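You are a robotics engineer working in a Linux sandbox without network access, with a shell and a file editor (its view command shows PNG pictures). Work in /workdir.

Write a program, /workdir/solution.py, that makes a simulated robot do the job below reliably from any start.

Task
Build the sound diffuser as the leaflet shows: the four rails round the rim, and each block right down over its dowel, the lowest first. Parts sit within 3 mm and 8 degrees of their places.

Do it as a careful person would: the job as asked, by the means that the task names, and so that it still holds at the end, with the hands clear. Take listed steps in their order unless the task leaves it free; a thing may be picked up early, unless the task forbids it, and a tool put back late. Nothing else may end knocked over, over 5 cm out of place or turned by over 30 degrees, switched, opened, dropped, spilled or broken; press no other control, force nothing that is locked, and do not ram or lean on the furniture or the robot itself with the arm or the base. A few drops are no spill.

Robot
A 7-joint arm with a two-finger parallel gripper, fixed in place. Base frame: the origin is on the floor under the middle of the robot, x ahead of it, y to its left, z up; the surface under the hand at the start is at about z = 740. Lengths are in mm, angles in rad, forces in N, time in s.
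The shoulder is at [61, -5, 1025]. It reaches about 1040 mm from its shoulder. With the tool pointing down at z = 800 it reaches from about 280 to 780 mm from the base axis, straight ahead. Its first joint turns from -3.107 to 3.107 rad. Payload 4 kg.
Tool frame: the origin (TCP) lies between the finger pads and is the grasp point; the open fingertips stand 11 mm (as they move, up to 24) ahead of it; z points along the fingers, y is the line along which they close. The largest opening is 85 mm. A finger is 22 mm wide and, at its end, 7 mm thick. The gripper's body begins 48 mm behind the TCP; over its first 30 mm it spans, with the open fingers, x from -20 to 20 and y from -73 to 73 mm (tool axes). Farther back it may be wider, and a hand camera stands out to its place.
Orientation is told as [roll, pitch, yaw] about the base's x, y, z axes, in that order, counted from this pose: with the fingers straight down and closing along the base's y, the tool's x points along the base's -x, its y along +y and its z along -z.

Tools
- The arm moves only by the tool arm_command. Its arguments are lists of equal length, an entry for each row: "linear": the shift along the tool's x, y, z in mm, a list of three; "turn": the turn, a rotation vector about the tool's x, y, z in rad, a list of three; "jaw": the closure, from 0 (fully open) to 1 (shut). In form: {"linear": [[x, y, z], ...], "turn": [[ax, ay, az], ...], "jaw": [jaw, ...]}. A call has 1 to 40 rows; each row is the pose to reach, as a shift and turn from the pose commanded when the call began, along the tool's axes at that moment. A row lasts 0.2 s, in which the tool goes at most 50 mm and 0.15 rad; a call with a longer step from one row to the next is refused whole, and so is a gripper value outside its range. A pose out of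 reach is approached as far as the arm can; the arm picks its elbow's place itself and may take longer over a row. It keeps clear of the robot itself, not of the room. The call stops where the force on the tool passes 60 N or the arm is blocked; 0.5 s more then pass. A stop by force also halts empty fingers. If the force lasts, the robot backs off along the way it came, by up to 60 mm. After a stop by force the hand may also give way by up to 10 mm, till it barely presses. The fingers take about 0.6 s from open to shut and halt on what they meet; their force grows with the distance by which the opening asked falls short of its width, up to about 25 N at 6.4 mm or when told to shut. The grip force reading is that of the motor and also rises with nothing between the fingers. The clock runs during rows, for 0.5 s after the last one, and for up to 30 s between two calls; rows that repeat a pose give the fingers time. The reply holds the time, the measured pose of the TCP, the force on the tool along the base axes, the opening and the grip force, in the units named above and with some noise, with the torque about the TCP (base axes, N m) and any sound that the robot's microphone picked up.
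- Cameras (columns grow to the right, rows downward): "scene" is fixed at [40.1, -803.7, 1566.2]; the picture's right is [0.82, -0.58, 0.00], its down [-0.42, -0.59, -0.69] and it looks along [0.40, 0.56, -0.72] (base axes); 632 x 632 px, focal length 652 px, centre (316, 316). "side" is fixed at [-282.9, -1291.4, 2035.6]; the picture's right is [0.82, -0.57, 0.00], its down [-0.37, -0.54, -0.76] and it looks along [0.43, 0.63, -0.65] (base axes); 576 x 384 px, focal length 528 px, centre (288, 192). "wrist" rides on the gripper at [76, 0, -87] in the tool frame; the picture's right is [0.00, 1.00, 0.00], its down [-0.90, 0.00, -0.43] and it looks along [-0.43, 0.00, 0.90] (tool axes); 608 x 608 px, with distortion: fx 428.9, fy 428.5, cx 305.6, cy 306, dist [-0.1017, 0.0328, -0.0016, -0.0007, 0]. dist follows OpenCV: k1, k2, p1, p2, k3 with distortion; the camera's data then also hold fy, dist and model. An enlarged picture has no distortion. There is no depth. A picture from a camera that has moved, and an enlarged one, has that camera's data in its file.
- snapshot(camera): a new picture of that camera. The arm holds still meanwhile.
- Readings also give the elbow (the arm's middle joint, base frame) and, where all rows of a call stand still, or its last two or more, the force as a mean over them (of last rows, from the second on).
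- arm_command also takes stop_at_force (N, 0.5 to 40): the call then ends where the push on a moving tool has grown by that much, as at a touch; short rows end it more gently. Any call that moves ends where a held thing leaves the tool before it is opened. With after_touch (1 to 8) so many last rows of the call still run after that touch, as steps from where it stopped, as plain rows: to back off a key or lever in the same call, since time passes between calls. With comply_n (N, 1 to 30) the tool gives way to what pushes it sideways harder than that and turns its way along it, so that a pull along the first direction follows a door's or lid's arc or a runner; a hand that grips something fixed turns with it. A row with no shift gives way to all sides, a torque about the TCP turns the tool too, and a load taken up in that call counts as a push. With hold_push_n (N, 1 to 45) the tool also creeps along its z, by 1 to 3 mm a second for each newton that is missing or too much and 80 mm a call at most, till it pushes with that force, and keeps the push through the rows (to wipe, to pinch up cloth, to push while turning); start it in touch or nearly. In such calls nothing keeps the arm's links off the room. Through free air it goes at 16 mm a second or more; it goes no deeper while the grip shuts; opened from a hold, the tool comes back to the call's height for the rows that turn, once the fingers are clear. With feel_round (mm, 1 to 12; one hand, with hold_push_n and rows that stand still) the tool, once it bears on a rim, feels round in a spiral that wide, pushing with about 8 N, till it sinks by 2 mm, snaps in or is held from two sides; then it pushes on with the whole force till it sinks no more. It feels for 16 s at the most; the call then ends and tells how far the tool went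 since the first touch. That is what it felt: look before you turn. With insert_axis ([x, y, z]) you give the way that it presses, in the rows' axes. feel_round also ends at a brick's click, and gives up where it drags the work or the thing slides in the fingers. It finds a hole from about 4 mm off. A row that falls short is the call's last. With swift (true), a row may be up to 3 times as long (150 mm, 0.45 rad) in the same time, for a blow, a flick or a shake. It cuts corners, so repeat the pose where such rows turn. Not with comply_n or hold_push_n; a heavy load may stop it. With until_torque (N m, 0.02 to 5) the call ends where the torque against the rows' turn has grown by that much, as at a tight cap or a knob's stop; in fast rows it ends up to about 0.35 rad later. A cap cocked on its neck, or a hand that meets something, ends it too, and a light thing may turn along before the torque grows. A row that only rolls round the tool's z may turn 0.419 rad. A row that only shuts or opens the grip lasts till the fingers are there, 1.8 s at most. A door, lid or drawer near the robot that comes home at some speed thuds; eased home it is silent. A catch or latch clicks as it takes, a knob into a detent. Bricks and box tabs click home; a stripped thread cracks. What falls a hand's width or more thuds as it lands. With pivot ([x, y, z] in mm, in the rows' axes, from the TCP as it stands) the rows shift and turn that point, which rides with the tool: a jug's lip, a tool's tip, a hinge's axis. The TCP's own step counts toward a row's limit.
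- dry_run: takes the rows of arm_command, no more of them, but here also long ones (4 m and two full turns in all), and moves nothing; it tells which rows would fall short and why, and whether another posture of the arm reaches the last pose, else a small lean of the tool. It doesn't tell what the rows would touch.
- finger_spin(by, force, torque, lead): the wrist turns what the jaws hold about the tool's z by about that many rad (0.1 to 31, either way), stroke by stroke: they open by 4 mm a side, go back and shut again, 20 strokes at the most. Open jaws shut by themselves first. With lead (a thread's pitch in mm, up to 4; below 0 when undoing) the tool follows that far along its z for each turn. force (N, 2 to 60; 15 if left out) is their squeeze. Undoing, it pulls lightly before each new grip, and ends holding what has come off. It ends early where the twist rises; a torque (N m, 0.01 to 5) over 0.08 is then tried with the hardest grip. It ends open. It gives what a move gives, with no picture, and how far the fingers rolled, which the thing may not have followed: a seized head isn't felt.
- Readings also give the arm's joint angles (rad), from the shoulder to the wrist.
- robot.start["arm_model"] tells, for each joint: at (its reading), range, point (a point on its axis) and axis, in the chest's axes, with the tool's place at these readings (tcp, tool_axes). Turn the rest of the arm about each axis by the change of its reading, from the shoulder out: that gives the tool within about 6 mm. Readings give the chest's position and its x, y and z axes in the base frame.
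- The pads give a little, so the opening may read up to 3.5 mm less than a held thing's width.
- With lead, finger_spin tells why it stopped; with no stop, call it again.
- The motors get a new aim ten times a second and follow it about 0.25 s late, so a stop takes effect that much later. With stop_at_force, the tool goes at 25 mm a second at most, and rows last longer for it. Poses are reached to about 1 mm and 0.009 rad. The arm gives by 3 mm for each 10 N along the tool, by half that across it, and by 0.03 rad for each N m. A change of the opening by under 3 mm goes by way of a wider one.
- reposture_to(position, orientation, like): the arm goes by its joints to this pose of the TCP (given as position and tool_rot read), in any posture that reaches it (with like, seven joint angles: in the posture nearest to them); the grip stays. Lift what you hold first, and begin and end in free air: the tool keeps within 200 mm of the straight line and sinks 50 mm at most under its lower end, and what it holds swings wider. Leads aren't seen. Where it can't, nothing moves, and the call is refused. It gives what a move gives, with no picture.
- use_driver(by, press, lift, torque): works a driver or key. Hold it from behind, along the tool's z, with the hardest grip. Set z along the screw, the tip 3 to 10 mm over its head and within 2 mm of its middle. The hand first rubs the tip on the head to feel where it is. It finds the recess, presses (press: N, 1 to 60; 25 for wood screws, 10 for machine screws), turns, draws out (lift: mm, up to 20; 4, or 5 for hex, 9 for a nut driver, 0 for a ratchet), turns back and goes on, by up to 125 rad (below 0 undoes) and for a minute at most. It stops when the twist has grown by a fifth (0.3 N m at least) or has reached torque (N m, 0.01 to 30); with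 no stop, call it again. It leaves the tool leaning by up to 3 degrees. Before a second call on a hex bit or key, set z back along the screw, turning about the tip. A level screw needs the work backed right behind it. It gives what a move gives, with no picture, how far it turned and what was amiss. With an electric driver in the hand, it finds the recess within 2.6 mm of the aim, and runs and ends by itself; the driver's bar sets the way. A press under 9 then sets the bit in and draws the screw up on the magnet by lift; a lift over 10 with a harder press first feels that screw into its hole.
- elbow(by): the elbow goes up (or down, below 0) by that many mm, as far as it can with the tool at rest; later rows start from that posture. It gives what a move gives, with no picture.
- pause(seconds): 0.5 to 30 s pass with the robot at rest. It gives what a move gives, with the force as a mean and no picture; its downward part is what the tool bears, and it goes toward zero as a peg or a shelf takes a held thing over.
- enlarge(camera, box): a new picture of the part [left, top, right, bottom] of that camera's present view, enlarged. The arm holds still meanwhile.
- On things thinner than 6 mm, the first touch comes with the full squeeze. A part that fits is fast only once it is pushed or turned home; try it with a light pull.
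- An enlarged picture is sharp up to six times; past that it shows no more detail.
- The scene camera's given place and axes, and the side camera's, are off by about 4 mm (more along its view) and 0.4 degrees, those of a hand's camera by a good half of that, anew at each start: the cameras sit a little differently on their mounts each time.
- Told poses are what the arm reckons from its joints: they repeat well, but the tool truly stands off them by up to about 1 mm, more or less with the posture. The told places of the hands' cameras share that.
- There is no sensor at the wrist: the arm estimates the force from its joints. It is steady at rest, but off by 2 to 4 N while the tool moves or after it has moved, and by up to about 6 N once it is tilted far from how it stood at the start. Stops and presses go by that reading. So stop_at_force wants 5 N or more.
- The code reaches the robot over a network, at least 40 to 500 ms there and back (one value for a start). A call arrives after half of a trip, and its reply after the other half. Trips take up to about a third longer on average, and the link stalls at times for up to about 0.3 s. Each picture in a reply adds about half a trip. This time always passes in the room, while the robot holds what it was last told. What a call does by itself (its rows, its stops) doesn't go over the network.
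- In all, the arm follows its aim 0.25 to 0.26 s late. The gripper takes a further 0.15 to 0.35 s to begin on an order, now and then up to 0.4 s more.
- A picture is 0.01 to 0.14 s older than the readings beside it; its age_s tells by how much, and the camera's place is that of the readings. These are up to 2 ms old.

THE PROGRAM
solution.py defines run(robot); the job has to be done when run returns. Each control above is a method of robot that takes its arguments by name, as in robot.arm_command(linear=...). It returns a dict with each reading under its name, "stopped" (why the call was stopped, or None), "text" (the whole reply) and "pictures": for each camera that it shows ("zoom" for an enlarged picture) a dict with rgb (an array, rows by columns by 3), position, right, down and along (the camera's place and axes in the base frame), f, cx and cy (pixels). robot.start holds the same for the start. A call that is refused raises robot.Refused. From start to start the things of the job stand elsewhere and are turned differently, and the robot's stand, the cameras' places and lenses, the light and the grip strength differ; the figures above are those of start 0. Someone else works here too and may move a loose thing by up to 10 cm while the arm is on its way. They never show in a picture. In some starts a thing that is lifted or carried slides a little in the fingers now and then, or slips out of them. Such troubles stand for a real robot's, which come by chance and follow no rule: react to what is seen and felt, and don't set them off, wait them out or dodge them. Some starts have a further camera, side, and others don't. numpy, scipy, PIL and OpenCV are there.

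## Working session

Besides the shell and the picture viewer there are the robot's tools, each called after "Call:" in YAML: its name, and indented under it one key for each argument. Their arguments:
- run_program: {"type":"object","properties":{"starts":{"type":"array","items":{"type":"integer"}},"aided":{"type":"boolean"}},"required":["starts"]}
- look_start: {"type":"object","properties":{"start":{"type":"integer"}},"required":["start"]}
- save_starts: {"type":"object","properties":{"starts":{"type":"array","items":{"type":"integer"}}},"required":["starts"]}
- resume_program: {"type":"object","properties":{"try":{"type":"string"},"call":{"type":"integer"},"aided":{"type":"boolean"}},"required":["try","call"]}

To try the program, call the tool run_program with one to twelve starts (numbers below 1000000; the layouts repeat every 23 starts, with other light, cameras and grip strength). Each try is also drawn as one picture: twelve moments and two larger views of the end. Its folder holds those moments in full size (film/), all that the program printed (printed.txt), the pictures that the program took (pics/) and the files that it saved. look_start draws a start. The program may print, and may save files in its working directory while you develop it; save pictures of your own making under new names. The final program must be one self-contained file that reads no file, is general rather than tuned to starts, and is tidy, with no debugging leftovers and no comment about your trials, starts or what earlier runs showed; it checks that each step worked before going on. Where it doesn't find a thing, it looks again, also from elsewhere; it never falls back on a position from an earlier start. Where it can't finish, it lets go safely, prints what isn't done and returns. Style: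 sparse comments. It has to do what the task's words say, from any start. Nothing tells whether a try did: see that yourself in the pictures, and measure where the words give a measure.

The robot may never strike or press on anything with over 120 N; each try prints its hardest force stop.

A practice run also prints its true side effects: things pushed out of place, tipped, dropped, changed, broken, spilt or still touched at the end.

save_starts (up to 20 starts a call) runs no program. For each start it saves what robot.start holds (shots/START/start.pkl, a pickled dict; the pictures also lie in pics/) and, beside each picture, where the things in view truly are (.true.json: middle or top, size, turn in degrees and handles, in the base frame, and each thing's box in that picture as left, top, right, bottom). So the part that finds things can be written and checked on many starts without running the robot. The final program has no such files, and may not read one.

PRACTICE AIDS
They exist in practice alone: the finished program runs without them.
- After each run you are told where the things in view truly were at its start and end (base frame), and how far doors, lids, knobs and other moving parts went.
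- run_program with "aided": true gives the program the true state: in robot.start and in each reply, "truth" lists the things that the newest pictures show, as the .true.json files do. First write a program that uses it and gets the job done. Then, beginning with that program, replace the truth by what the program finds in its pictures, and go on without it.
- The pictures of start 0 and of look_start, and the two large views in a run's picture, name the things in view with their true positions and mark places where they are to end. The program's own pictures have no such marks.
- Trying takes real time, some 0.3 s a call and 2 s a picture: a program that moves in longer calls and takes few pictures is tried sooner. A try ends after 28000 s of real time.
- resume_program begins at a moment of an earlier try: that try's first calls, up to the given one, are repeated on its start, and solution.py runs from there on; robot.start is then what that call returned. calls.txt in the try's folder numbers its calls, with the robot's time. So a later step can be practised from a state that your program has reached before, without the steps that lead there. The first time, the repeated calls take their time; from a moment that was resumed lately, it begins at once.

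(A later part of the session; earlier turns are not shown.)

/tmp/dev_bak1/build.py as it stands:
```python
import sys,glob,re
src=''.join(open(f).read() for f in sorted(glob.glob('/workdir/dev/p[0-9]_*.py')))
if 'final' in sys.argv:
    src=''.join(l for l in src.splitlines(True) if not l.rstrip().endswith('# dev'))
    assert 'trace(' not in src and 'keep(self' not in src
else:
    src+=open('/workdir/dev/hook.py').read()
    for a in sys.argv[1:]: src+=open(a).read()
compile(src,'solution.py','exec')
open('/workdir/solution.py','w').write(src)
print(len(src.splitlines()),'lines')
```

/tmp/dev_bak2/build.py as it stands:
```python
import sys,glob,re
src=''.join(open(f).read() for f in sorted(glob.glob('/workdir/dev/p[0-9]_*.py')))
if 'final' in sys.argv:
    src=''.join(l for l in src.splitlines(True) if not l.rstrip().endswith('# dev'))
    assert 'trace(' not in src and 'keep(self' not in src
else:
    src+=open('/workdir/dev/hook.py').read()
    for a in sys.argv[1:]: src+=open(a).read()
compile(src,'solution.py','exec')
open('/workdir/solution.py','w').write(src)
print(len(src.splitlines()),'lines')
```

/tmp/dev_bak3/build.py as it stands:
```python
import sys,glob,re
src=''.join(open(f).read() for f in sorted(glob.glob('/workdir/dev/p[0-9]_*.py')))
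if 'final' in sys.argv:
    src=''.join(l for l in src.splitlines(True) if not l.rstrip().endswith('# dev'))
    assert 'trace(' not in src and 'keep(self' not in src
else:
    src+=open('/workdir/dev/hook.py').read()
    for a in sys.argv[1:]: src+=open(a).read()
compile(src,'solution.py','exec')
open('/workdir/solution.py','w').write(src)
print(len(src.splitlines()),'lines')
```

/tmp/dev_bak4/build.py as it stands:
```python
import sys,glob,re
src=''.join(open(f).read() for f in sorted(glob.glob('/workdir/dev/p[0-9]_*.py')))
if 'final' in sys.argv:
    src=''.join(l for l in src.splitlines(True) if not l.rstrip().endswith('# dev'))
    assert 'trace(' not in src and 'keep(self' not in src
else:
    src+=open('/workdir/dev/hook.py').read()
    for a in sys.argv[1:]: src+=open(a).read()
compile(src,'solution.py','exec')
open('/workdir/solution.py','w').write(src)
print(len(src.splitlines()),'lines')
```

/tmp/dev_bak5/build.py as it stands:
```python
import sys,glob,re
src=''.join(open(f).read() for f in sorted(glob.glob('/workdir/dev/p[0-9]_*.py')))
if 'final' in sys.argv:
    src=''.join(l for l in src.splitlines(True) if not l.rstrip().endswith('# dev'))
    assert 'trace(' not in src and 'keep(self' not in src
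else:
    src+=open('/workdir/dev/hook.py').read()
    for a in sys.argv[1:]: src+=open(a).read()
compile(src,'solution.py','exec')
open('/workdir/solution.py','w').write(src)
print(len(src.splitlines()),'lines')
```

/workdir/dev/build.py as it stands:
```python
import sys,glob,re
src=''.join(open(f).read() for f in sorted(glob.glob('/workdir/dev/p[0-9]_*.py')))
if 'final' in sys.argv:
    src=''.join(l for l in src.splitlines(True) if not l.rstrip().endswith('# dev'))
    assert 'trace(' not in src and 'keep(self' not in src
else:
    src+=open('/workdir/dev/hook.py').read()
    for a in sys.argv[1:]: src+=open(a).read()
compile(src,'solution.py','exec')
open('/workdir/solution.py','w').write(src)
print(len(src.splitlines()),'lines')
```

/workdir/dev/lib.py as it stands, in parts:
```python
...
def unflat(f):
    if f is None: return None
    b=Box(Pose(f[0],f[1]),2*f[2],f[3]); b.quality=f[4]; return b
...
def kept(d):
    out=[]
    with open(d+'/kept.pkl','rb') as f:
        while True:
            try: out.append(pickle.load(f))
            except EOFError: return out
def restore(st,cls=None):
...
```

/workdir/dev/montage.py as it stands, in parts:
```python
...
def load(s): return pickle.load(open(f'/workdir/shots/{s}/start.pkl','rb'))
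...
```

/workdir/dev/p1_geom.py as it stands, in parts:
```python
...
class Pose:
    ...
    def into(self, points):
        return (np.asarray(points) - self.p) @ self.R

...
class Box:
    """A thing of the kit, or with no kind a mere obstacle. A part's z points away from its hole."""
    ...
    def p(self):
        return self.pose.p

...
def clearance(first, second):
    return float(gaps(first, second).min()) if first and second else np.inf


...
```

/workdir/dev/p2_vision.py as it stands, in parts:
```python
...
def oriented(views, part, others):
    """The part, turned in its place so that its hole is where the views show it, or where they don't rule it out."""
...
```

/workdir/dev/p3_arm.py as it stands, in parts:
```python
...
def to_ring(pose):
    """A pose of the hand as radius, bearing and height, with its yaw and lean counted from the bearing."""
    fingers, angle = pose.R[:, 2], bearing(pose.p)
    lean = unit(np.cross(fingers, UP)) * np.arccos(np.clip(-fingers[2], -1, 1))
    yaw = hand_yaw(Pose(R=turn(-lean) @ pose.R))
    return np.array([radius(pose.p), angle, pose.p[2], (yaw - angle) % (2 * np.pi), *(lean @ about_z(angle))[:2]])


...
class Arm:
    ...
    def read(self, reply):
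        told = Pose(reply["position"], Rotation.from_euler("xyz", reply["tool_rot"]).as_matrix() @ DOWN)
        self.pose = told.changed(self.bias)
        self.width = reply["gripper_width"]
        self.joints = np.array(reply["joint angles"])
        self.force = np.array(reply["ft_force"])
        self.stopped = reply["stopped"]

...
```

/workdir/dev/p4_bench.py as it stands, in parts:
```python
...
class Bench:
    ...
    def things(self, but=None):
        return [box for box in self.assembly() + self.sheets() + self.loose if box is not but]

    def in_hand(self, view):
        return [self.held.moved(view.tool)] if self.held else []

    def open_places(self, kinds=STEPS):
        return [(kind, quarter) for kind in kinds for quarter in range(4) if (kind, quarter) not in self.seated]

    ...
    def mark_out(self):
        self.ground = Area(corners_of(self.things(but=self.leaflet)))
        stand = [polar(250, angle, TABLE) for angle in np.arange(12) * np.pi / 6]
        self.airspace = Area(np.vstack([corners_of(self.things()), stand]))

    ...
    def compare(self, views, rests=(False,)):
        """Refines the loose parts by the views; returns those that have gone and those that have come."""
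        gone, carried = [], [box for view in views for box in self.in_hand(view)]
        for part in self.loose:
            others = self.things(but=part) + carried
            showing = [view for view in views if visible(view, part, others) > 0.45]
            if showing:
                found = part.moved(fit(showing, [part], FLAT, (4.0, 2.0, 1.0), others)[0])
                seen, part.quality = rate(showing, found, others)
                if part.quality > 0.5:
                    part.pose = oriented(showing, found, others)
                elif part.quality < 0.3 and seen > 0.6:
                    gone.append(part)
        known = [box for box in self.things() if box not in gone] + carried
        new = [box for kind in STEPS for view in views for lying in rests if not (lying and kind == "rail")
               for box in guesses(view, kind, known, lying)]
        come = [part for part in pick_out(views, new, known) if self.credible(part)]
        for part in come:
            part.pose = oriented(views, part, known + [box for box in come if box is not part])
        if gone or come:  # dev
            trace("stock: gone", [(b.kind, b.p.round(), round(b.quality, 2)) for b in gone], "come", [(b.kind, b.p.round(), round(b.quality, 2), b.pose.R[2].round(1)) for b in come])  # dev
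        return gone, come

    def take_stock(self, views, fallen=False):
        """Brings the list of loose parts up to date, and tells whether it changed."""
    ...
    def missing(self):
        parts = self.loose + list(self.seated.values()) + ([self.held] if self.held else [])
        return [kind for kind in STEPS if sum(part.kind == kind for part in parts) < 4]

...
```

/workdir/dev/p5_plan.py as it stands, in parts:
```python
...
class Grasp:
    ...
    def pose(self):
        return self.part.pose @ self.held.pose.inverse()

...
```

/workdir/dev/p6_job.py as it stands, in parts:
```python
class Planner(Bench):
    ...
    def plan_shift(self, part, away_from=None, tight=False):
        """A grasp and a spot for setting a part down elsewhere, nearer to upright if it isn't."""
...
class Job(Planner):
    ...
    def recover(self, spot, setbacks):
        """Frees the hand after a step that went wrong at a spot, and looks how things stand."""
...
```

```bash
cd /workdir; sed -n 198,383p runs/020_start52/trace.txt | grep -v "review\|board \|picture" | cut -c1-210 | tail -60
```

```text
  595   move 526.2 7 [ 442.55 -537.84  766.31] miss [ 0.75 -0.31  3.27] [-5.15  1.49  2.85] F [-0.5  0.7  3.2] 34.0 24.5 [-0.8  1.1  0.5  0.9 -0.5  1.2 -1.3] {'stop_at_force': 7.0} 
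  597   move 528.4 3 [ 442.82 -537.95  767.5 ] miss [ 0.48 -0.1   2.09] [-4.33  1.25  2.4 ] F [-0.5  0.8 -0.4] 41.7 0.1 [-0.8  1.1  0.5  0.9 -0.5  1.2 -1.3] {} 
  598   move 530.5 6 [ 442.97 -537.98  802.82] miss [ 0.13 -0.17 -1.14] [-3.64  1.05  2.02] F [ 2.1  1.4 -0.3] 41.7 0.0 [-0.8  1.1  0.5  0.9 -0.5  1.2 -1.3] {} 
  600 take brown [743.49  98.29 790.  ] ring [690.12   0.14 840.24   4.48   0.12  -0.03] held [-4.31  0.   50.08] open 49.999999999999986 0.6
  602   move 534.0 4 [ 443.01 -538.03  876.42] miss [-0.11 -0.22 -1.04] [3.33 0.53 0.69] F [ 0.1  3.1 -1.3] 85.2 0.1 [-0.8  1.   0.5  0.8 -0.5  1.4 -1.4] {} 
  603   elbow [-0.81  1.01  0.43  0.8  -0.37  1.39 -1.4 ]
  606   move 541.3 25 [ 730.29 -122.68  878.8 ] miss [ 0.62  0.13 -0.01] [-6.78  1.2   0.37] F [-1.7  0.3  1.3] 85.2 0.0 [-0.2  1.1 -0.1  0.7  0.   1.4  0.5] {} 
  608   move 544.4 11 [743.33  96.58 877.57] miss [-0.62  0.27  0.41] [ 2.74 -2.9  -2.3 ] F [ 2.1  1.2 -0.9] 85.2 0.0 [ 0.   1.1 -0.3  0.6  0.1  1.4  1.3] {} 
  610 part 0.82
  612   move 547.4 3 [742.93  96.72 877.87] miss [-0.1  -0.32  0.43] [ 1.78 -1.89 -3.5 ] F [1.6 0.3 0.2] 50.0 0.1 [ 0.   1.1 -0.3  0.6  0.1  1.4  1.3] {} 
  613   move 548.6 2 [744.44  96.42 874.26] miss [ 0.19 -0.82 -0.56] [ 2.92 -0.83 -0.82] F [0.9 2.4 1.2] 50.0 0.1 [ 0.   1.1 -0.3  0.6  0.1  1.4  1.3] {'stop_at_force': 7.0} 
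  615 part 0.79
  617   move 552.7 11 [744.29  96.38 840.24] miss [ 0.65 -0.18 -0.2 ] [ 2.93 -0.91 -1.97] F [0.7 0.7 1. ] 50.0 0.0 [ 0.   1.1 -0.3  0.7  0.2  1.3  1.3] {'stop_at_force': 7.0} 
  620   move 554.8 3 [744.5   96.33 840.17] miss [0.64 0.08 0.37] [ 2.32 -0.72 -1.56] F [ 1.9 -0.1  0.1] 34.0 24.7 [ 0.   1.1 -0.3  0.7  0.2  1.3  1.3] {} 
  622   move 556.7 5 [744.69  96.35 865.28] miss [-0.15  0.15  0.16] [ 1.87 -0.58 -1.26] F [ 0.7  2.  -1.5] 34.0 25.0 [ 0.   1.1 -0.3  0.6  0.1  1.4  1.3] {} 
  622 set down [ 523.45 -469.91  790.  ] [0. 0. 1.] [658.79  -0.79 840.24   3.93   0.09  -0.08]
  624   move 558.7 5 [744.64  96.39 954.26] miss [-0.11  0.51 -0.42] [ 1.53 -0.48  0.97] F [2.3 1.7 0.3] 34.0 25.1 [ 0.   1.1 -0.3  0.4  0.1  1.7  1.3] {} 
  630   move 563.6 20 [ 521.74 -469.89  954.24] miss [ 0.5  -0.41  1.5 ] [-4.84 -1.62  1.58] F [ 0.7  1.5 -1.4] 34.0 24.8 [-0.9  0.9 -0.1  0.8 -0.   1.4  0.8] {} 
  633 held brown 0.77 0.77 shift [-0.19 -0.08  0.15] [ 1.7  -1.6   3.82]
  640   move 570.7 15 [ 521.83 -469.88  848.4 ] miss [ 0.66 -0.39 -0.09] [-0.57  1.01 -0.68] F [0.3 4.  0.2] 34.0 24.7 [-0.9  0.9 -0.1  1.   0.   1.1  0.8] {'stop_at_force': 7.0} 
  643   move 573.0 7 [ 521.83 -469.88  837.4 ] miss [ 0.46 -0.49  3.21] [ 0.42  1.01 -0.56] F [0.2 2.4 5.6] 34.0 24.7 [-0.9  1.  -0.1  1.   0.   1.1  0.8] {'stop_at_force': 7.0} 
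  645   move 575.3 3 [ 522.01 -470.07  838.69] miss [ 0.37 -0.29  1.93] [-0.64  0.85 -0.59] F [0.6 2.4 0.6] 41.1 0.1 [-0.9  1.  -0.1  1.   0.   1.1  0.8] {} 
  646   move 577.5 7 [ 522.14 -470.17  878.96] miss [-0.55  0.7  -1.74] [-0.53  0.71 -0.49] F [ 0.   0.6 -0.9] 41.1 0.0 [-0.9  0.9 -0.1  1.  -0.   1.2  0.8] {} 
  649 take orange [474.11  49.87 765.  ] ring [417.1    0.12 790.34   2.41   0.     0.  ] held [ 0.    0.   25.34] open 50.0 0.0
  654   move 585.3 20 [474.11  49.87 876.5 ] miss [-0.92 -0.63 -1.58] [-3.34  1.51 -0.03] F [ 0.7  1.3 -1.8] 85.2 0.1 [ 0.2  0.5  0.1  1.9 -0.   0.8 -0.7] {} 
  656 part 0.97
  658   move 588.1 3 [473.3   49.36 875.08] miss [-0.11  0.32 -0.49] [-1.65  2.9  -0.02] F [ 1.   0.  -1.8] 50.3 0.1 [ 0.2  0.5  0.1  1.9 -0.1  0.8 -0.7] {} 
  660   move 591.3 8 [473.59  50.09 823.09] miss [-0.41  0.4  -0.51] [-0.93  4.95 -3.23] F [ 0.1  2.4 -0.5] 50.3 0.0 [ 0.2  0.6  0.1  1.9 -0.1  0.7 -0.7] {'stop_at_force': 7.0} 
  662 part 0.97
  665   move 595.3 11 [473.96  50.15 790.34] miss [-0.36  0.01 -0.02] [-1.05  4.82 -0.21] F [0.7 1.7 0.3] 50.3 0.1 [ 0.2  0.6  0.1  1.9 -0.1  0.6 -0.7] {'stop_at_force': 7.0} 
  667   move 597.4 3 [473.83  50.16 790.33] miss [0.26 0.2  0.49] [ 2.05 -0.46  1.82] F [1.8 2.4 2. ] 34.0 24.6 [ 0.2  0.6  0.1  1.9 -0.1  0.6 -0.7] {} 
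  669   move 599.3 5 [473.91  50.22 815.48] miss [-0.42  0.04  0.34] [ 1.39 -2.6   1.53] F [ 0.6  0.7 -1.7] 34.0 24.7 [ 0.2  0.6  0.1  1.9 -0.1  0.6 -0.7] {} 
  669 set down [ 507.7  -328.01  765.  ] [0. 0. 1.] [555.    -0.63 790.34   4.71   0.     0.  ]
  671   move 601.2 5 [473.79  50.23 904.35] miss [ 0.11 -0.37  0.37] [ 1.17 -2.19  1.29] F [-1.6  1.5 -0.6] 34.0 24.8 [ 0.2  0.4  0.1  1.8 -0.   0.9 -0.7] {} 
  675   move 605.1 15 [ 507.7  -328.01  904.34] miss [ 0.6  -0.53 -0.72] [ 0.67 -1.34 -2.85] F [0.4 2.8 0.1] 34.0 25.2 [-0.8  0.7 -0.2  1.3  0.2  1.1  1.4] {} 
  677 held orange 0.82 0.82 shift [-0.14  0.01  0.28] [ 0.44 -0.6  -0.89]
  684   move 611.4 15 [ 507.75 -327.89  798.62] miss [ 0.11 -0.01  0.12] [ 0.45 -0.61 -2.08] F [ 1.4  1.6 -1.2] 34.0 24.4 [-0.8  0.8 -0.2  1.4  0.2  0.9  1.4] {'stop_at_force': 7.0} 
  687   move 614.0 7 [ 507.75 -327.89  787.62] miss [0.91 0.39 3.12] [-0.56  1.37  6.93] F [0.6 2.7 2.4] 34.0 24.6 [-0.8  0.9 -0.2  1.4  0.2  0.9  1.4] {'stop_at_force': 7.0} stopped in row 7: the force on the 
  689   move 615.8 3 [ 508.67 -327.51  790.74] miss [-0.6  0.6  0.1] [ 1.62 -1.17 -0.  ] F [1.3 2.4 1.6] 40.8 0.0 [-0.8  0.9 -0.2  1.4  0.2  0.9  1.4] {} 
  690   move 618.1 7 [ 508.35 -327.19  827.7 ] miss [-0.69 -0.21  0.13] [-0.38 -2.2  -2.  ] F [ 0.6  1.3 -1.2] 40.8 0.1 [-0.8  0.8 -0.2  1.4  0.2  1.   1.4] {} 
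  693 take orange [649.52  71.67 765.  ] ring [593.86   0.12 790.34   4.4    0.     0.  ] held [ 0.    0.   25.34] open 49.99999999999999 0.0
  696   move 622.8 3 [ 508.08 -327.28  876.55] miss [-0.11  0.27 -0.42] [-0.25 -1.43 -1.3 ] F [ 1.5  0.8 -1.4] 85.2 0.1 [-0.8  0.7 -0.2  1.3  0.2  1.1  1.4] {} 
  699   move 626.7 14 [649.52  71.67 876.54] miss [ 0.65 -0.58  0.  ] [-1.34  3.82 -4.52] F [ 1.7  1.6 -0.9] 85.2 0.1 [-0.   0.8 -0.3  1.2  0.3  1.2  1.1] {} 
  701 hole rail 11.4 2.13
  701 part 0.97
  702   move 629.5 3 [650.09  71.18 876.54] miss [ 0.21 -0.3   0.1 ] [ 0.94  2.55 -3.47] F [ 1.8  2.7 -0.3] 50.3 0.1 [-0.   0.8 -0.3  1.2  0.3  1.2  1.1] {} 
  705   move 632.7 8 [650.01  71.56 823.09] miss [ 0.59  0.23 -0.45] [-1.19  3.78  0.89] F [-0.7  3.2 -0.8] 50.3 0.0 [-0.   0.9 -0.3  1.2  0.3  1.1  1.1] {'stop_at_force': 7.0} 
  707 part 0.98
  709   move 636.5 11 [649.99  71.57 790.34] miss [1.   0.12 0.27] [-1.07  3.82  3.13] F [-0.8  1.9 -1.7] 50.3 0.1 [-0.   1.  -0.3  1.2  0.3  1.   1.1] {'stop_at_force': 7.0} 
  711   move 639.1 3 [650.33  71.61 790.43] miss [ 0.05 -0.22  0.18] [-2.65 -0.59 -4.44] F [0.  2.5 0.6] 34.0 24.8 [-0.   0.9 -0.3  1.2  0.3  1.   1.1] {} 
  714   move 641.0 5 [650.35  71.54 815.49] miss [0.24 0.45 0.62] [-2.18 -0.49 -3.66] F [ 1.7  1.5 -2.3] 34.0 25.2 [-0.   0.9 -0.3  1.2  0.3  1.   1.1] {} 
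  714 set down [ 439.4  -451.83  765.  ] [0. 0. 1.] [590.    -0.87 790.34   3.93   0.     0.  ]
  716   move 642.9 5 [650.42  71.68 904.36] miss [-0.53 -0.38 -0.45] [-1.81 -0.4  -3.04] F [-1.   0.6 -1.2] 34.0 24.8 [-0.   0.8 -0.3  1.1  0.2  1.2  1.1] {} 
  722   move 647.6 18 [ 439.4  -451.83  904.34] miss [-0.82  0.32 -0.93] [ 3.14 -2.77  0.32] F [-1.2  2.4  0.3] 34.0 24.7 [-0.9  0.8  0.   1.2 -0.   1.2  0.8] {} 
  724 held orange 0.75 0.75 shift [0.11 0.04 0.11] [0.85 1.24 5.8 ]
  732   move 654.7 15 [ 439.33 -451.77  798.45] miss [ 0.79 -0.43 -0.94] [ 3.93 -4.04 -5.54] F [-0.1  1.5  0. ] 34.0 24.7 [-0.9  0.9  0.   1.3 -0.   1.   0.8] {'stop_at_force': 7.0} 
  735   move 657.0 7 [ 439.33 -451.77  787.45] miss [-0.01 -0.13  3.26] [-0.55  2.36 -0.54] F [-2.2  3.1  4.2] 34.0 24.7 [-0.9  0.9  0.   1.3 -0.   1.   0.8] {'stop_at_force': 7.0} 
  738   move 659.3 3 [ 439.33 -451.82  788.75] miss [-0.1   0.02  1.96] [-0.62 -0.02 -0.46] F [-1.3  2.1 -0.2] 40.8 0.1 [-0.9  0.9  0.   1.3 -0.   1.   0.8] {} 
  739   move 661.6 7 [ 439.3  -451.81  827.9 ] miss [ 0.13  0.01 -1.98] [-0.52 -0.02 -0.38] F [ 1.3  1.8 -0.7] 40.8 0.1 [-0.9  0.9  0.   1.2 -0.   1.   0.8] {} 
  742 TROUBLE no rail part can be taken
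```

```bash
cd /workdir; sed -n 190,212p runs/020_start52/trace.txt | cut -c1-200; sed -n 1098,1120p runs/020_start49/trace.txt | cut -c1-200; grep -n "^1[3-7][0-9] " runs/020_start52/calls.txt | head -40 | tr '\n' ';'
```

```text
  375   move 333.2 3 [527.12 267.13 775.19] miss [ 0.05  0.1  -0.28] [-4.42 -5.44  2.47] F [ 0.6  2.4 -0.3] 20.1 24.1 [ 0.3  0.9 -0.4  1.5  0.5  0.9  0.4] {} 
  377   move 335.1 5 [527.13 267.16 800.11] miss [0.24 0.07 0.41] [-2.71 -4.81  2.04] F [1.5 1.2 0.4] 20.1 25.0 [ 0.3  0.9 -0.5  1.5  0.5  0.9  0.4] {} 
  377 seat rail 0 [565.68  -0.06 795.04   3.22  -0.     0.  ]
  380   move 337.1 5 [527.2  267.18 889.38] miss [-0.33 -0.15  0.24] [-2.26 -4.01  1.7 ] F [ 1.2  1.1 -1.8] 20.1 24.8 [ 0.2  0.7 -0.5  1.4  0.4  1.1  0.4] {} 
  383   elbow [ 0.41  0.69 -0.19  1.41  0.15  1.06  0.64]
  387   move 342.5 13 [624.74 -32.68 889.39] miss [-1.37 -1.09 -1.07] [ 2.12 -1.87 -2.82] F [-0.7  1.3 -2.5] 20.1 24.9 [ 0.   0.7  0.1  1.3 -0.1  1.1  0.1] {} 
  389 picture 43
  389 held rail 0.92 0.92 shift [-0.01 -0.07 -0.35] [-0.16  2.07  4.23]
  389 board 0.97 (0, 0) shift [0.1  0.78 0.26] [-0.46  0.04 -0.49]
  392   move 345.3 4 [623.66 -30.4  864.69] miss [0.23 0.79 0.04] [ 2.39 -1.85 -4.48] F [0.  2.8 0.2] 20.1 24.9 [ 0.   0.8  0.1  1.3 -0.1  1.1  0.1] {'stop_at_force': 7.0} 
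  394   move 347.2 3 [623.77 -30.03 864.71] miss [0.22 0.32 0.12] [ 6.42  3.92 -2.93] F [-0.7  0.9  0.3] 26.0 0.1 [ 0.   0.8  0.1  1.3 -0.1  1.1  0.1] {} 
  394 TROUBLE injected rail 1 0.5 [623.99 -29.71 864.83]
  396   move 349.1 5 [623.85 -29.91 904.75] miss [-0.36 -0.1   0.18] [ 4.66  2.84 -2.13] F [0.8 3.1 0. ] 26.0 0.0 [ 0.   0.7  0.1  1.3 -0.1  1.2  0.1] {} 
  398   move 351.0 3 [623.73 -29.94 904.81] miss [-0.34  0.03 -0.28] [ 3.57  2.18 -1.63] F [1.  2.8 0.6] 0.0 19.6 [ 0.   0.7  0.1  1.3 -0.1  1.2  0.1] {} 
  398 TROUBLE the hand was stopped on its way down
  399   move 352.5 3 [623.63 -29.93 904.72] miss [-0.24  0.02 -0.2 ] [ 2.82  1.72 -1.29] F [1.7 3.2 0.5] 0.0 19.0 [ 0.   0.7  0.1  1.3 -0.1  1.2  0.1] {} 
  400   move 353.7 1 [623.56 -29.93 904.67] miss [-0.17  0.02 -0.14] [ 2.28  1.39 -1.04] F [1.4 3.1 0.8] 0.0 19.3 [ 0.   0.7  0.1  1.3 -0.1  1.2  0.1] {} 
  401   move 356.0 3 [623.51 -29.92 904.63] miss [-0.12  0.01 -0.1 ] [ 1.86  1.14 -0.85] F [1.4 2.2 1.5] 85.2 0.1 [ 0.   0.7  0.1  1.3 -0.1  1.2  0.1] {} 
  406   move 361.1 21 [ 593.57 -106.07  984.37] miss [ 0.52 -0.04  0.16] [ 0.32 -1.81 -0.22] F [-1.5  2.4  0.2] 85.2 0.0 [-0.4  0.6 -0.4  1.2  0.2  1.3  2.2] {} 
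  408 picture 44
  411   move 365.6 15 [ 635.1  -110.    984.37] miss [0.49 0.79 0.23] [-5.93 -2.06  0.88] F [1.9 1.  1.1] 85.2 0.1 [-0.2  0.7 -0.1  1.   0.   1.4  0.9] {} 
  413 picture 45
  416   move 370.8 18 [ 624.07 -158.54  984.37] miss [ 0.08  0.17 -0.23] [-1.37 -1.86  0.72] F [0.4 1.5 0.1] 85.2 0.1 [-0.1  0.7  0.4  1.  -0.2  1.4 -0.8] {} 
 1715   move 1411.2 11 [ 671.69 -428.12  839.89] miss [ 0.41 -0.33 -0.59] [ 4.73  1.4  -3.32] F [-1.2 -1.8  0.7] 49.9 0.1 [-0.5  1.1  0.3  0.7 -0.1  1.2 -0.6] {'stop_at_force': 7.0} 
 1716   move 1412.9 3 [ 671.82 -428.23  839.7 ] miss [-0.12 -0.12 -0.  ] [-1.61 -3.95 -4.05] F [-0.4 -1.6  1.5] 34.1 27.7 [-0.5  1.1  0.3  0.7 -0.1  1.1 -0.6] {} 
 1718   move 1414.6 5 [ 671.79 -428.26  864.7 ] miss [-0.29  0.42  0.6 ] [-3.23 -4.   -3.41] F [-1.1 -0.6 -2.8] 34.1 27.3 [-0.5  1.1  0.3  0.7 -0.1  1.2 -0.6] {} 
 1718 seat brown 1 [577.24  -0.08 860.27   4.78   0.25   0.02]
 1720   move 1416.8 6 [ 671.7  -428.14  973.9 ] miss [-0.4   0.29 -0.2 ] [-0.84 -2.69 -2.87] F [-1.9  1.1 -1.2] 34.1 28.6 [-0.5  1.1  0.3  0.3 -0.1  1.6 -0.6] {} 
 1725   move 1422.7 26 [635.24 -47.95 973.99] miss [-0.14  0.21 -1.79] [-2.21  5.35 -0.5 ] F [-1.4 -2.   0.3] 34.1 28.1 [-0.4  0.8 -0.4  1.   0.   1.4  1.7] {} 
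 1727 picture 195
 1728 held brown 0.72 0.72 shift [-0.84 -0.19 -0.59] [ 4.86 -7.02 -0.02]
 1728 board 0.89 (0, 0) shift [-1.04 -0.37 -0.4 ] [-1.81  0.61  1.02]
 1731   move 1426.3 5 [634.23 -45.83 941.1 ] miss [-0.33  0.17 -0.18] [ 0.53  4.48 -1.53] F [-0.5 -0.2 -1.7] 34.1 27.2 [-0.4  0.8 -0.4  1.1  0.   1.3  1.7] {'stop_at_force': 7.0} 
 1733   move 1428.0 3 [634.07 -45.74 941.01] miss [-0.27  0.09  0.21] [ 0.44  3.77 -1.28] F [-0.9 -0.4 -0.8] 40.0 0.0 [-0.4  0.8 -0.4  1.1  0.   1.3  1.7] {} 
 1733 TROUBLE injected brown 1 0.65 [633.8  -45.66 941.22]
 1734   move 1429.7 5 [633.97 -45.71 981.09] miss [-0.17  0.76 -0.07] [0.37 3.17 0.92] F [-1.5 -1.8 -0.2] 40.0 0.1 [-0.4  0.8 -0.4  1.   0.   1.4  1.6] {} 
 1735   move 1431.4 3 [633.91 -45.46 981.07] miss [-0.41 -0.5  -0.25] [0.31 2.67 0.77] F [-1.4 -1.  -0.1] 0.0 22.3 [-0.4  0.8 -0.4  1.   0.   1.4  1.7] {} 
 1735 TROUBLE the hand was stopped on its way down
 1736   move 1432.7 3 [633.78 -45.61 980.99] miss [-0.29 -0.35 -0.17] [0.26 2.24 0.65] F [-1.2 -1.  -0.1] 0.0 22.5 [-0.4  0.8 -0.4  1.   0.   1.4  1.7] {} 
 1737   move 1433.6 1 [633.7  -45.71 980.94] miss [-0.21 -0.25 -0.12] [0.22 1.89 0.55] F [-1.3 -0.9 -0.3] 0.0 22.1 [-0.4  0.8 -0.4  1.   0.   1.4  1.7] {} 
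 1738   move 1435.7 3 [633.64 -45.78 980.91] miss [ 0.05  0.12 -0.09] [ 0.19  1.59 -1.54] F [-1.4 -1.2  0. ] 85.3 0.1 [-0.4  0.8 -0.4  1.   0.   1.4  1.6] {} 
 1740   move 1438.2 9 [613.22 -90.81 984.03] miss [ 0.38 -0.04  1.09] [-7.29 -4.25 -0.72] F [ 0.8 -0.8 -0.7] 85.3 0.0 [-0.4  0.7 -0.5  1.1  0.3  1.4  2.2] {} 
 1741 picture 196
 1743   elbow [-0.29  0.66 -0.26  1.13  0.17  1.36  2.31]
 1745   move 1443.6 15 [654.86 -93.3  984.03] miss [ 0.14  0.53 -0.43] [2.61 5.55 5.18] F [ 0.2 -2.2  0.7] 85.3 0.0 [-0.1  0.8  0.1  0.9 -0.   1.5  1. ] {} 
 1747 picture 197
130:130 318.7 s arm_command;131:131 320.4 s arm_command;132:132 320.8 s snapshot;133:133 323.6 s arm_command;134:134 328.0 s arm_command;135:135 328.4 s snapshot;136:136 331.3 s arm_command;137:137 333.2 s arm_command;138:138 335.1 s arm_command;139:139 337.1 s arm_command;140:140 339.0 s elbow;141:141 342.5 s arm_command;142:142 342.9 s snapshot;143:143 345.3 s arm_command;144:144 347.2 s arm_command;145:145 349.1 s arm_command;146:146 351.0 s arm_command;147:147 352.5 s arm_command;148:148 353.7 s arm_command;149:149 356.0 s arm_command;150:150 361.1 s arm_command;151:151 361.5 s snapshot;152:152 365.6 s arm_command;153:153 366.0 s snapshot;154:154 370.8 s arm_command;155:155 371.1 s snapshot;156:156 375.3 s arm_command;157:157 375.7 s snapshot;158:158 378.4 s elbow;159:159 380.3 s arm_command;160:160 380.7 s snapshot;161:161 384.9 s arm_command;162:162 385.3 s snapshot;163:163 390.0 s arm_command;164:164 390.5 s snapshot;165:165 392.2 s elbow;166:166 396.1 s arm_command;167:167 396.4 s snapshot;168:168 404.3 s elbow;169:169 410.4 s arm_command;
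```

```bash
cd /workdir; grep " 1435.7 s\| 1438.2 s" runs/020_start49/calls.txt; cat > dev/x_resume.py <<'E'

import os as _os
_STATES = {"52": ("020_start52", 44), "49": ("020_start49", 196)}
def _unflat(f):
    if f is None: return None
    b = Box(Pose(f[0], f[1]), 2 * f[2], f[3]); b.quality = f[4]; return b
def _restore(self):
    key = "52" if self.arm.pose.p[2] < 950 else "49"
    d, n = _STATES[key]
    with open("/workdir/runs/%s/kept.pkl" % d, "rb") as f:
        for _ in range(n + 1): st = _pk.load(f)
    self.mount = Pose(*st["mount"]); self.grey = st["grey"]; self.board = _unflat(st["board"]); self.leaflet = _unflat(st["leaflet"])
    self.loose = [_unflat(x) for x in st["loose"]]; self.seated = {k: _unflat(v) for k, v in st["seated"].items()}
    with open("/workdir/runs/%s/kept.pkl" % d, "rb") as f:
        for _ in range(23): first = _pk.load(f)
    loose, self.loose = self.loose, [_unflat(x) for x in first["loose"]]
    self.mark_out(); self.loose = loose
    self.recover(self.arm.pose.p, 1)
Job.survey = _restore
_advance = Job.advance
def _limited(self):
    if self.open_places()[0][0] == "white": raise SystemExit("rails done")
    return _advance(self)
Job.advance = _limited
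_LIMIT = 1200
E
python3 - <<'E'
exec(open('/workdir/dev/lib.py').read())
for d in ('020_start52','020_start49'):
    K=kept('/workdir/runs/'+d); print([len(k['loose']) for k in K[:26]])
E
python3 dev/build.py dev/x_resume.py
```

```text
682 1435.7 s arm_command
683 1438.2 s arm_command
[0, 0, 0, 0, 0, 0, 0, 0, 0, 20, 20, 20, 20, 20, 20, 20, 20, 19, 19, 19, 19, 19, 19, 18, 18, 18]
[0, 0, 0, 0, 0, 0, 0, 0, 0, 19, 19, 19, 19, 19, 19, 20, 20, 19, 19, 19, 19, 19, 19, 19, 19, 19]
2147 lines
```

```bash
cd /workdir; sed -i 's/range(23)/range(17)/' dev/x_resume.py; python3 dev/build.py dev/x_resume.py
```

```text
2147 lines
```

Call:
resume_program:
  try: "020_start52"
  call: 149

```text
start 52: the program crashed; ended at 904 s after 209 calls; force stops 0; side effects: none; picture: runs/021_start52/film.png
truly, at the start (base frame, mm): dowel board middle [613.0, -131.0, 755.0], turned -88.0 degrees; frame rail middle [502.0, -633.0, 751.0], turned -136.0 degrees; frame rail middle [702.0, -540.0, 751.0], turned 0.0 degrees; frame rail middle [534.0, 256.0, 751.0], turned 3.0 degrees; frame rail middle [504.0, 310.0, 751.0], turned 8.0 degrees; white block middle [443.0, -291.0, 752.0], turned -82.0 degrees; white block middle [582.0, -357.0, 752.0], turned -109.0 degrees; white block middle [450.0, -88.0, 752.0], turned 26.0 degrees; white block middle [439.0, -381.0, 752.0], turned -71.0 degrees; orange block middle [597.0, 172.0, 765.0], turned -93.0 degrees; orange block middle [601.0, -280.0, 765.0], turned -97.0 degrees; orange block middle [650.0, 72.0, 765.0], turned -101.0 degrees; orange block middle [474.0, 50.0, 765.0], turned 55.0 degrees; teal block middle [638.0, -362.0, 777.0], turned -89.0 degrees; teal block middle [556.0, 41.0, 777.0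], turned -51.0 degrees; teal block middle [625.0, -453.0, 777.0], turned -111.0 degrees
truly, at the end (base frame, mm): dowel board middle [613.0, -131.0, 755.0], turned -88.0 degrees; frame rail middle [600.0, -33.0, 771.0], turned 1.0 degrees; frame rail middle [515.0, -144.0, 771.0], turned 92.0 degrees; frame rail middle [711.0, -118.0, 771.0], turned 92.0 degrees; frame rail middle [625.0, -228.0, 771.0], turned 2.0 degrees; white block middle [443.0, -291.0, 752.0], turned -82.0 degrees; white block middle [582.0, -357.0, 752.0], turned -109.0 degrees; white block middle [450.0, -88.0, 752.0], turned 26.0 degrees; white block middle [439.0, -381.0, 752.0], turned -71.0 degrees; orange block middle [597.0, 172.0, 765.0], turned -93.0 degrees; orange block middle [601.0, -280.0, 765.0], turned -97.0 degrees; orange block middle [650.0, 72.0, 765.0], turned -101.0 degrees; orange block middle [474.0, 50.0, 765.0], turned 55.0 degrees; teal block middle [638.0, -362.0, 777.0], turned -89.0 degrees; teal block middle [556.0, 41.0, 777.0], turned -51.0 degrees; teal block middle [625.0, -453.0, 777.0], turned -111.0 degrees
Setback: no rail part can be found.
rails done
```

```bash
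cd /workdir; grep -v "review\|board \|picture\|  move\|elbow" runs/021_start52/trace.txt | cut -c1-230 | head -90; grep -n -A8 "pull " runs/021_start52/trace.txt | cut -c1-260 | head -40
```

```text
  275 fallen rail [602.4   -3.46 755.66] [601.49  -1.37 751.67] [0. 0. 1.] 3.3 0.87 -7.7
  276 fallen rail [602.31  -3.04 755.14] [601.49  -1.37 751.67] [0. 0. 1.] 3.3 0.87 -7.7
  276 fallen rail [603.25  -2.08 755.16] [601.28   0.2  749.39] [ 0.   -0.7   0.72] 3.3 0.67 -14.3
  276 fallen rail [602.12  -2.11 756.73] [601.35   0.21 749.43] [ 0.    0.7  -0.71] 3.3 0.67 -14.3
  276 fallen rail [601.51  -3.05 758.29] [601.34   0.12 749.56] [-0.01  0.69 -0.72] 3.3 0.67 -14.1
  276 fallen rail [601.84  -2.63 753.74] [601.37  -2.18 750.81] [-0.    0.36  0.93] 3.2 0.52 -10.2
  276 fallen rail [602.06  -1.4  753.92] [601.16   0.21 748.8 ] [0.   0.81 0.59] 3.3 0.64 -14.2
  276 fallen rail [602.03  -2.25 754.13] [601.16   0.21 748.83] [0.   0.81 0.59] 3.3 0.65 -14.2
  338 fallen rail [601.43  -0.88 752.14] [601.65  -1.39 751.74] [ 0.   -0.01 -1.  ] 3.3 0.91 -7.8
  338 fallen rail [603.02  -0.71 753.19] [601.65  -1.39 751.74] [-0.   -0.01  1.  ] 3.3 0.91 -7.8
  338 fallen rail [605.54  -1.48 754.6 ] [601.65  -1.39 751.74] [-0.   -0.01  1.  ] 3.3 0.91 -7.8
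  338 fallen rail [601.98  -1.83 754.21] [601.45  -1.56 749.63] [-0.    0.53 -0.85] 3.3 0.43 -11.8
  338 fallen rail [600.94  -1.14 753.8 ] [601.65  -1.39 751.74] [ 0.   -0.01 -1.  ] 3.3 0.91 -7.8
  338 fallen rail [601.35  -1.63 753.36] [601.83  -1.43 753.28] [ 0.01  0.78 -0.63] 3.3 0.49 -12.3
  338 fallen rail [602.04  -0.8  754.51] [601.64  -1.11 751.01] [ 0.   1.  -0.1] 3.3 0.76 -9.9
  338 fallen rail [601.18  -1.   753.18] [601.67  -1.2  751.18] [ 0.   -0.99  0.1 ] 3.3 0.76 -9.8
  346 fallen rail [604.15  -1.91 761.62] [601.09  -1.16 751.71] [-0.   -0.03  1.  ] 2.5 0.59 -8.5
  347 fallen rail [605.06  -2.3  756.3 ] [601.68  -3.29 748.26] [ 0.    0.89 -0.46] 2.5 0.46 -10.2
  347 fallen rail [568.21   1.13 754.59] [568.09   0.14 751.24] [ 0.01  0.02 -1.  ] 2.8 0.37 -7.7
  347 fallen rail [615.04  30.63 830.61] [614.94  33.99 834.04] [0.89 0.42 0.2 ] 3.5 0.15 -2.3
  347 fallen rail [609.6   29.45 828.95] [609.13  28.44 828.92] [-0.89 -0.46  0.08] 3.5 0.14 -0.0
  347 fallen rail [612.83  29.05 830.04] [610.36  28.6  832.73] [-0.89  0.46 -0.03] 3.5 0.11 -0.5
  347 fallen rail [617.26  30.74 831.05] [618.54  31.08 829.77] [-0.9   0.41 -0.13] 3.5 0.14 0.9
  347 fallen rail [608.75  28.97 829.75] [610.7   27.37 827.75] [ 0.89 -0.09 -0.45] 3.5 0.12 -3.8
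  347 TROUBLE no rail part can be found
  396 fallen rail [602.34  -2.8  754.01] [601.48  -1.38 751.83] [ 0. -0.  1.] 3.4 0.86 -7.7
  396 fallen rail [602.62  -3.07 755.22] [601.49  -1.38 751.83] [ 0.  0. -1.] 3.4 0.86 -7.7
  396 fallen rail [602.94  -3.27 755.75] [601.48  -1.38 751.83] [-0.  0.  1.] 3.4 0.86 -7.7
  396 fallen rail [602.68  -3.06 757.07] [601.49  -1.38 751.83] [-0. -0. -1.] 3.4 0.86 -7.7
  396 fallen rail [603.2   -1.89 754.22] [602.03  -0.15 750.4 ] [-0.    0.82 -0.57] 3.3 0.73 -13.8
  396 fallen rail [615.72  -3.53 754.83] [614.69  -2.04 751.86] [ 0.  0. -1.] 3.3 0.73 -7.7
  396 fallen rail [614.94  -3.13 755.88] [616.75  -2.14 751.86] [ 0.  0. -1.] 3.2 0.72 -7.7
  396 fallen rail [602.31  -2.59 758.86] [601.3   -1.06 756.84] [ 0.   -0.96 -0.27] 3.3 0.51 -11.3
  451 fallen rail [603.1   -1.14 752.6 ] [601.43  -1.52 751.74] [0.   0.01 1.  ] 3.4 0.89 -7.7
  451 fallen rail [602.54  -1.13 752.47] [601.43  -1.52 751.74] [0.   0.01 1.  ] 3.4 0.89 -7.7
  451 fallen rail [601.93  -1.95 756.31] [601.43  -1.52 751.74] [0.   0.01 1.  ] 3.4 0.89 -7.7
  451 fallen rail [601.79  -1.56 753.92] [601.53  -1.59 749.39] [ 0.    0.58 -0.81] 3.4 0.45 -12.0
  451 fallen rail [606.26  -1.69 754.71] [601.42  -1.57 751.76] [-0.  0.  1.] 3.4 0.9 -7.5
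  452 fallen rail [603.32  -1.37 755.89] [601.43  -1.52 751.74] [-0.   -0.01  1.  ] 3.4 0.89 -7.7
  452 fallen rail [602.13  -1.48 752.51] [601.43  -1.52 751.74] [-0.    0.01 -1.  ] 3.4 0.89 -7.7
  452 fallen rail [601.39  -1.78 758.49] [601.42  -1.52 751.74] [0.   0.01 1.  ] 3.4 0.89 -7.7
  457 hole rail 8.3 1.03
  457 hole rail 5.9 0.92
  457 hole rail 7.1 1.09
  457 hole rail 4.8 0.74
  457 hole rail 5.9 1.05
  457 hole rail 9.4 0.95
  457 stock: gone [('brown', array([659.,  16., 790.]), 0.18)] come [('brown', array([659.,  23., 790.]), 0.7, array([0., 0., 1.])), ('rail', array([602.,  -2., 751.]), 0.82, array([ 0.,  0., -1.]))]
  461 take rail [601.72  -1.57 751.  ] ring [449.83   0.01 779.32   3.09   0.    -0.  ] held [92.    0.   28.32] open 28.999999999999993 5.4
  474 hole rail 17.9 1.56
  475 part 0.98
  480 hole rail 25.7 1.32
  480 part 0.98
  485 set down [498.53 279.45 751.  ] [ 0.  0. -1.] [588.66   0.46 779.32   5.61  -0.     0.  ]
  494 held rail 0.97 0.97 shift [-0.02 -0.04 -0.4 ] [ 0.2   0.32 -0.16]
  511 take rail [498.53 279.45 751.  ] ring [552.74   0.51 772.49   2.41   0.37   0.41] held [-27.14  -0.    41.84] open 36.00000000000001 2.6
  526 hole rail 9.0 1.74
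  526 hole rail 23.4 1.75
  526 part 0.73
  536 part 0.42
  563 hole rail 9.5 1.35
  563 hole rail 9.3 1.0
  563 hole rail 8.2 1.77
  563 hole rail 11.0 1.79
  563 hole rail 11.9 1.65
  563 hole rail 11.7 1.66
  563 hole rail 11.0 1.76
  563 hole rail 8.3 1.44
  569 take rail [497.97 279.43 751.  ] ring [552.22   0.51 772.49   2.41   0.37   0.41] held [-27.14   0.    41.84] open 36.00000000000001 2.6
  583 hole rail 9.2 1.78
  583 part 0.78
  591 part 0.41
  598 set down [474.8 313.6 837. ] [1. 0. 0.] [520.44   0.61 882.01   4.75   1.02   0.04]
  620 held rail 0.7 0.7 shift [-0.02 -0.   -0.6 ] [-0.45 -0.29 -0.52]
  645 take rail [474.8 313.6 837. ] ring [520.34   0.68 886.01   4.68  -0.67   0.02] held [15.76  0.   50.04] open 36.0 15.6
  654 part 0.0
  678 hole rail 4.2 0.34
  678 hole rail 9.4 0.93
  678 hole rail 5.9 0.67
  681 take rail [475.74 313.91 837.  ] ring [521.2    0.68 886.01   4.68  -0.67   0.02] held [15.76  0.   50.04] open 35.99999999999999 15.6
  696 part 0.73
  711 part 0.97
  722 set down [ 462.77 -566.4   751.  ] [0. 0. 1.] [661.25  -0.9  769.73   2.3   -0.67  -0.6 ]
  748 held rail 0.9 0.9 shift [ 1.09 -0.2  -0.44] [ 1.17  0.43 -0.89]
  768 take rail [ 462.77 -566.4   751.  ] ring [677.55  -0.93 775.32   5.47   0.     0.  ] held [-25.     0.    24.32] open 36.0 2.0
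  781 part 0.99
  788 part 0.99
  796 seat rail 0 [565.32  -0.06 795.05   3.22  -0.    -0.  ]
  812 held rail 0.92 0.92 shift [ 0.19 -0.02 -0.52] [ 0.1   0.48 -0.47]
  818 held rail 0.95 0.95 shift [-0.    0.02 -0.05] [ 0.07  0.52 -0.04]
```

View /workdir/runs/021_start52/film.png

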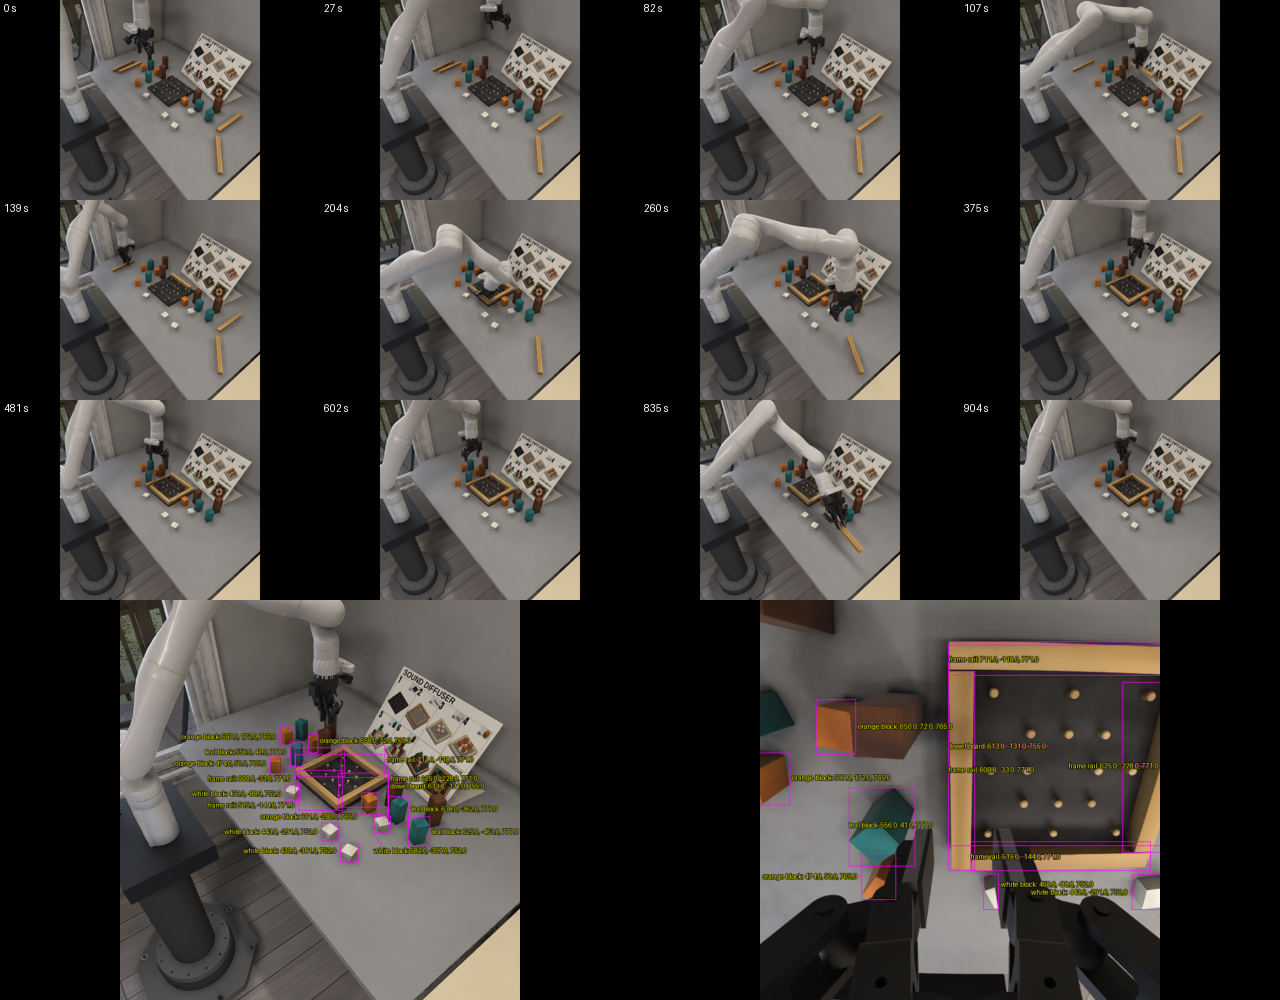

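```bash
cd /workdir; python3 - <<'E'
p='/workdir/dev/p4_bench.py'
s=open(p).read()
s=s.replace("""        gone, carried = [], [box for view in views for box in self.in_hand(view)]
""","""        gone, doubtful, carried = [], [], [box for view in views for box in self.in_hand(view)]
""")
s=s.replace("""                    gone.append(part)
        known = [box for box in self.things() if box not in gone] + carried
""","""                    gone.append(part)
                elif len(showing) > 1:
                    doubtful.append(part)
        known = [box for box in self.things() if box not in gone + doubtful] + carried
""")
s=s.replace("""        for part in come:
            part.pose = oriented(views, part, known + [box for box in come if box is not part])
""","""        gone += [part for part in doubtful if clearance([part], come) < -3]
        for part in come:
            part.pose = oriented(views, part, known + [box for box in come if box is not part])
""")
open(p,'w').write(s)
E
cat > dev/t39.py <<'E'
exec(open('/workdir/dev/lib.py').read())
def trace(*a):
    if a[0] not in('hole',): print(*a)
def load(d,first,last,ground=None):
    K=kept('/workdir/runs/'+d)
    b,_=restore(K[first]); b.ground=b.airspace=None
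    g,_=restore(kept('/workdir/runs/'+(ground or d))[16]); g.mark_out(); b.ground,b.airspace=g.ground,g.airspace
    return b,[restore(K[i])[1] for i in range(first,last+1)],K
if sys.argv[1]=='52':
    b,views,K=load('021_start52',4,7,'020_start52')
    print(b.take_stock(views,True), b.missing())
else:
    b,views,K=load('020_start49',200,203)
    b.seated={k:unflat(v) for k,v in K[196]['seated'].items()}
    print(len(b.seated),b.missing()); print(b.take_stock(views,True), b.missing())
    part=b.loose[-1]; print(part.kind,part.p,part.pose.R[2],b.board.pose.into(part.p))
    for tight in (False,True):
        sh=b.plan_shift(part,tight=tight); print(tight, sh and (to_ring(sh[0].pose),sh[0].held.p,sh[0].cost,sh[0].opening,sh[1].pose.R[2]))
E
(python3 dev/t39.py 52 > /tmp/a.txt 2>&1 & python3 dev/t39.py 49 > /tmp/b.txt 2>&1; wait); cut -c1-250 /tmp/a.txt /tmp/b.txt
```

```text
stock: gone [('brown', array([659.,  16., 790.]), 0.46)] come [('brown', array([659.,  23., 790.]), 0.72, array([0., 0., 1.])), ('rail', array([601.,  -1., 751.]), 0.88, array([ 0.,  0., -1.]))]
True []
18 ['brown']
fallen brown [632.66 -86.27 803.66] [632.56 -84.18 802.79] [ 0.14 -0.84 -0.52] 3.6 0.47 -10.6
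fallen brown [632.18 -86.4  803.91] [632.6  -83.81 802.6 ] [ 0.85  0.1  -0.52] 3.6 0.41 -10.5
fallen brown [632.38 -85.89 804.1 ] [632.74 -84.12 802.47] [-0.85  0.14  0.51] 3.6 0.51 -10.7
fallen brown [632.95 -86.17 803.8 ] [632.57 -84.31 802.71] [-0.15  0.84 -0.52] 3.6 0.49 -10.7
fallen brown [632.2  -85.65 803.92] [632.56 -84.24 802.72] [-0.14 -0.84  0.52] 3.6 0.49 -10.7
fallen brown [632.84 -86.18 803.83] [632.72 -84.13 802.62] [-0.84  0.16  0.52] 3.7 0.48 -11.1
fallen brown [632.15 -86.45 803.65] [631.65 -84.62 804.05] [0.07 0.88 0.48] 3.7 0.41 -7.0
fallen brown [633.29 -86.07 803.82] [632.66 -84.32 802.59] [-0.84  0.17  0.51] 3.7 0.49 -11.0
False ['brown']
brown [ 762.04 -289.81  790.  ] [0. 0. 1.] [ 131.5  -173.29   40.13]
False (array([755.97,  -0.39, 839.89,   3.22,   0.02,  -0.25]), array([-8.91,  0.  , 49.22]), np.float64(1.25), np.float64(50.00000000000004), array([0., 0., 1.]))
True (array([755.97,  -0.39, 843.89,   3.22,   0.02,  -0.25]), array([-9.9 ,  0.  , 53.09]), np.float64(-1.5833333333333335), np.float64(43.00000000000004), array([0., 0., 1.]))
```

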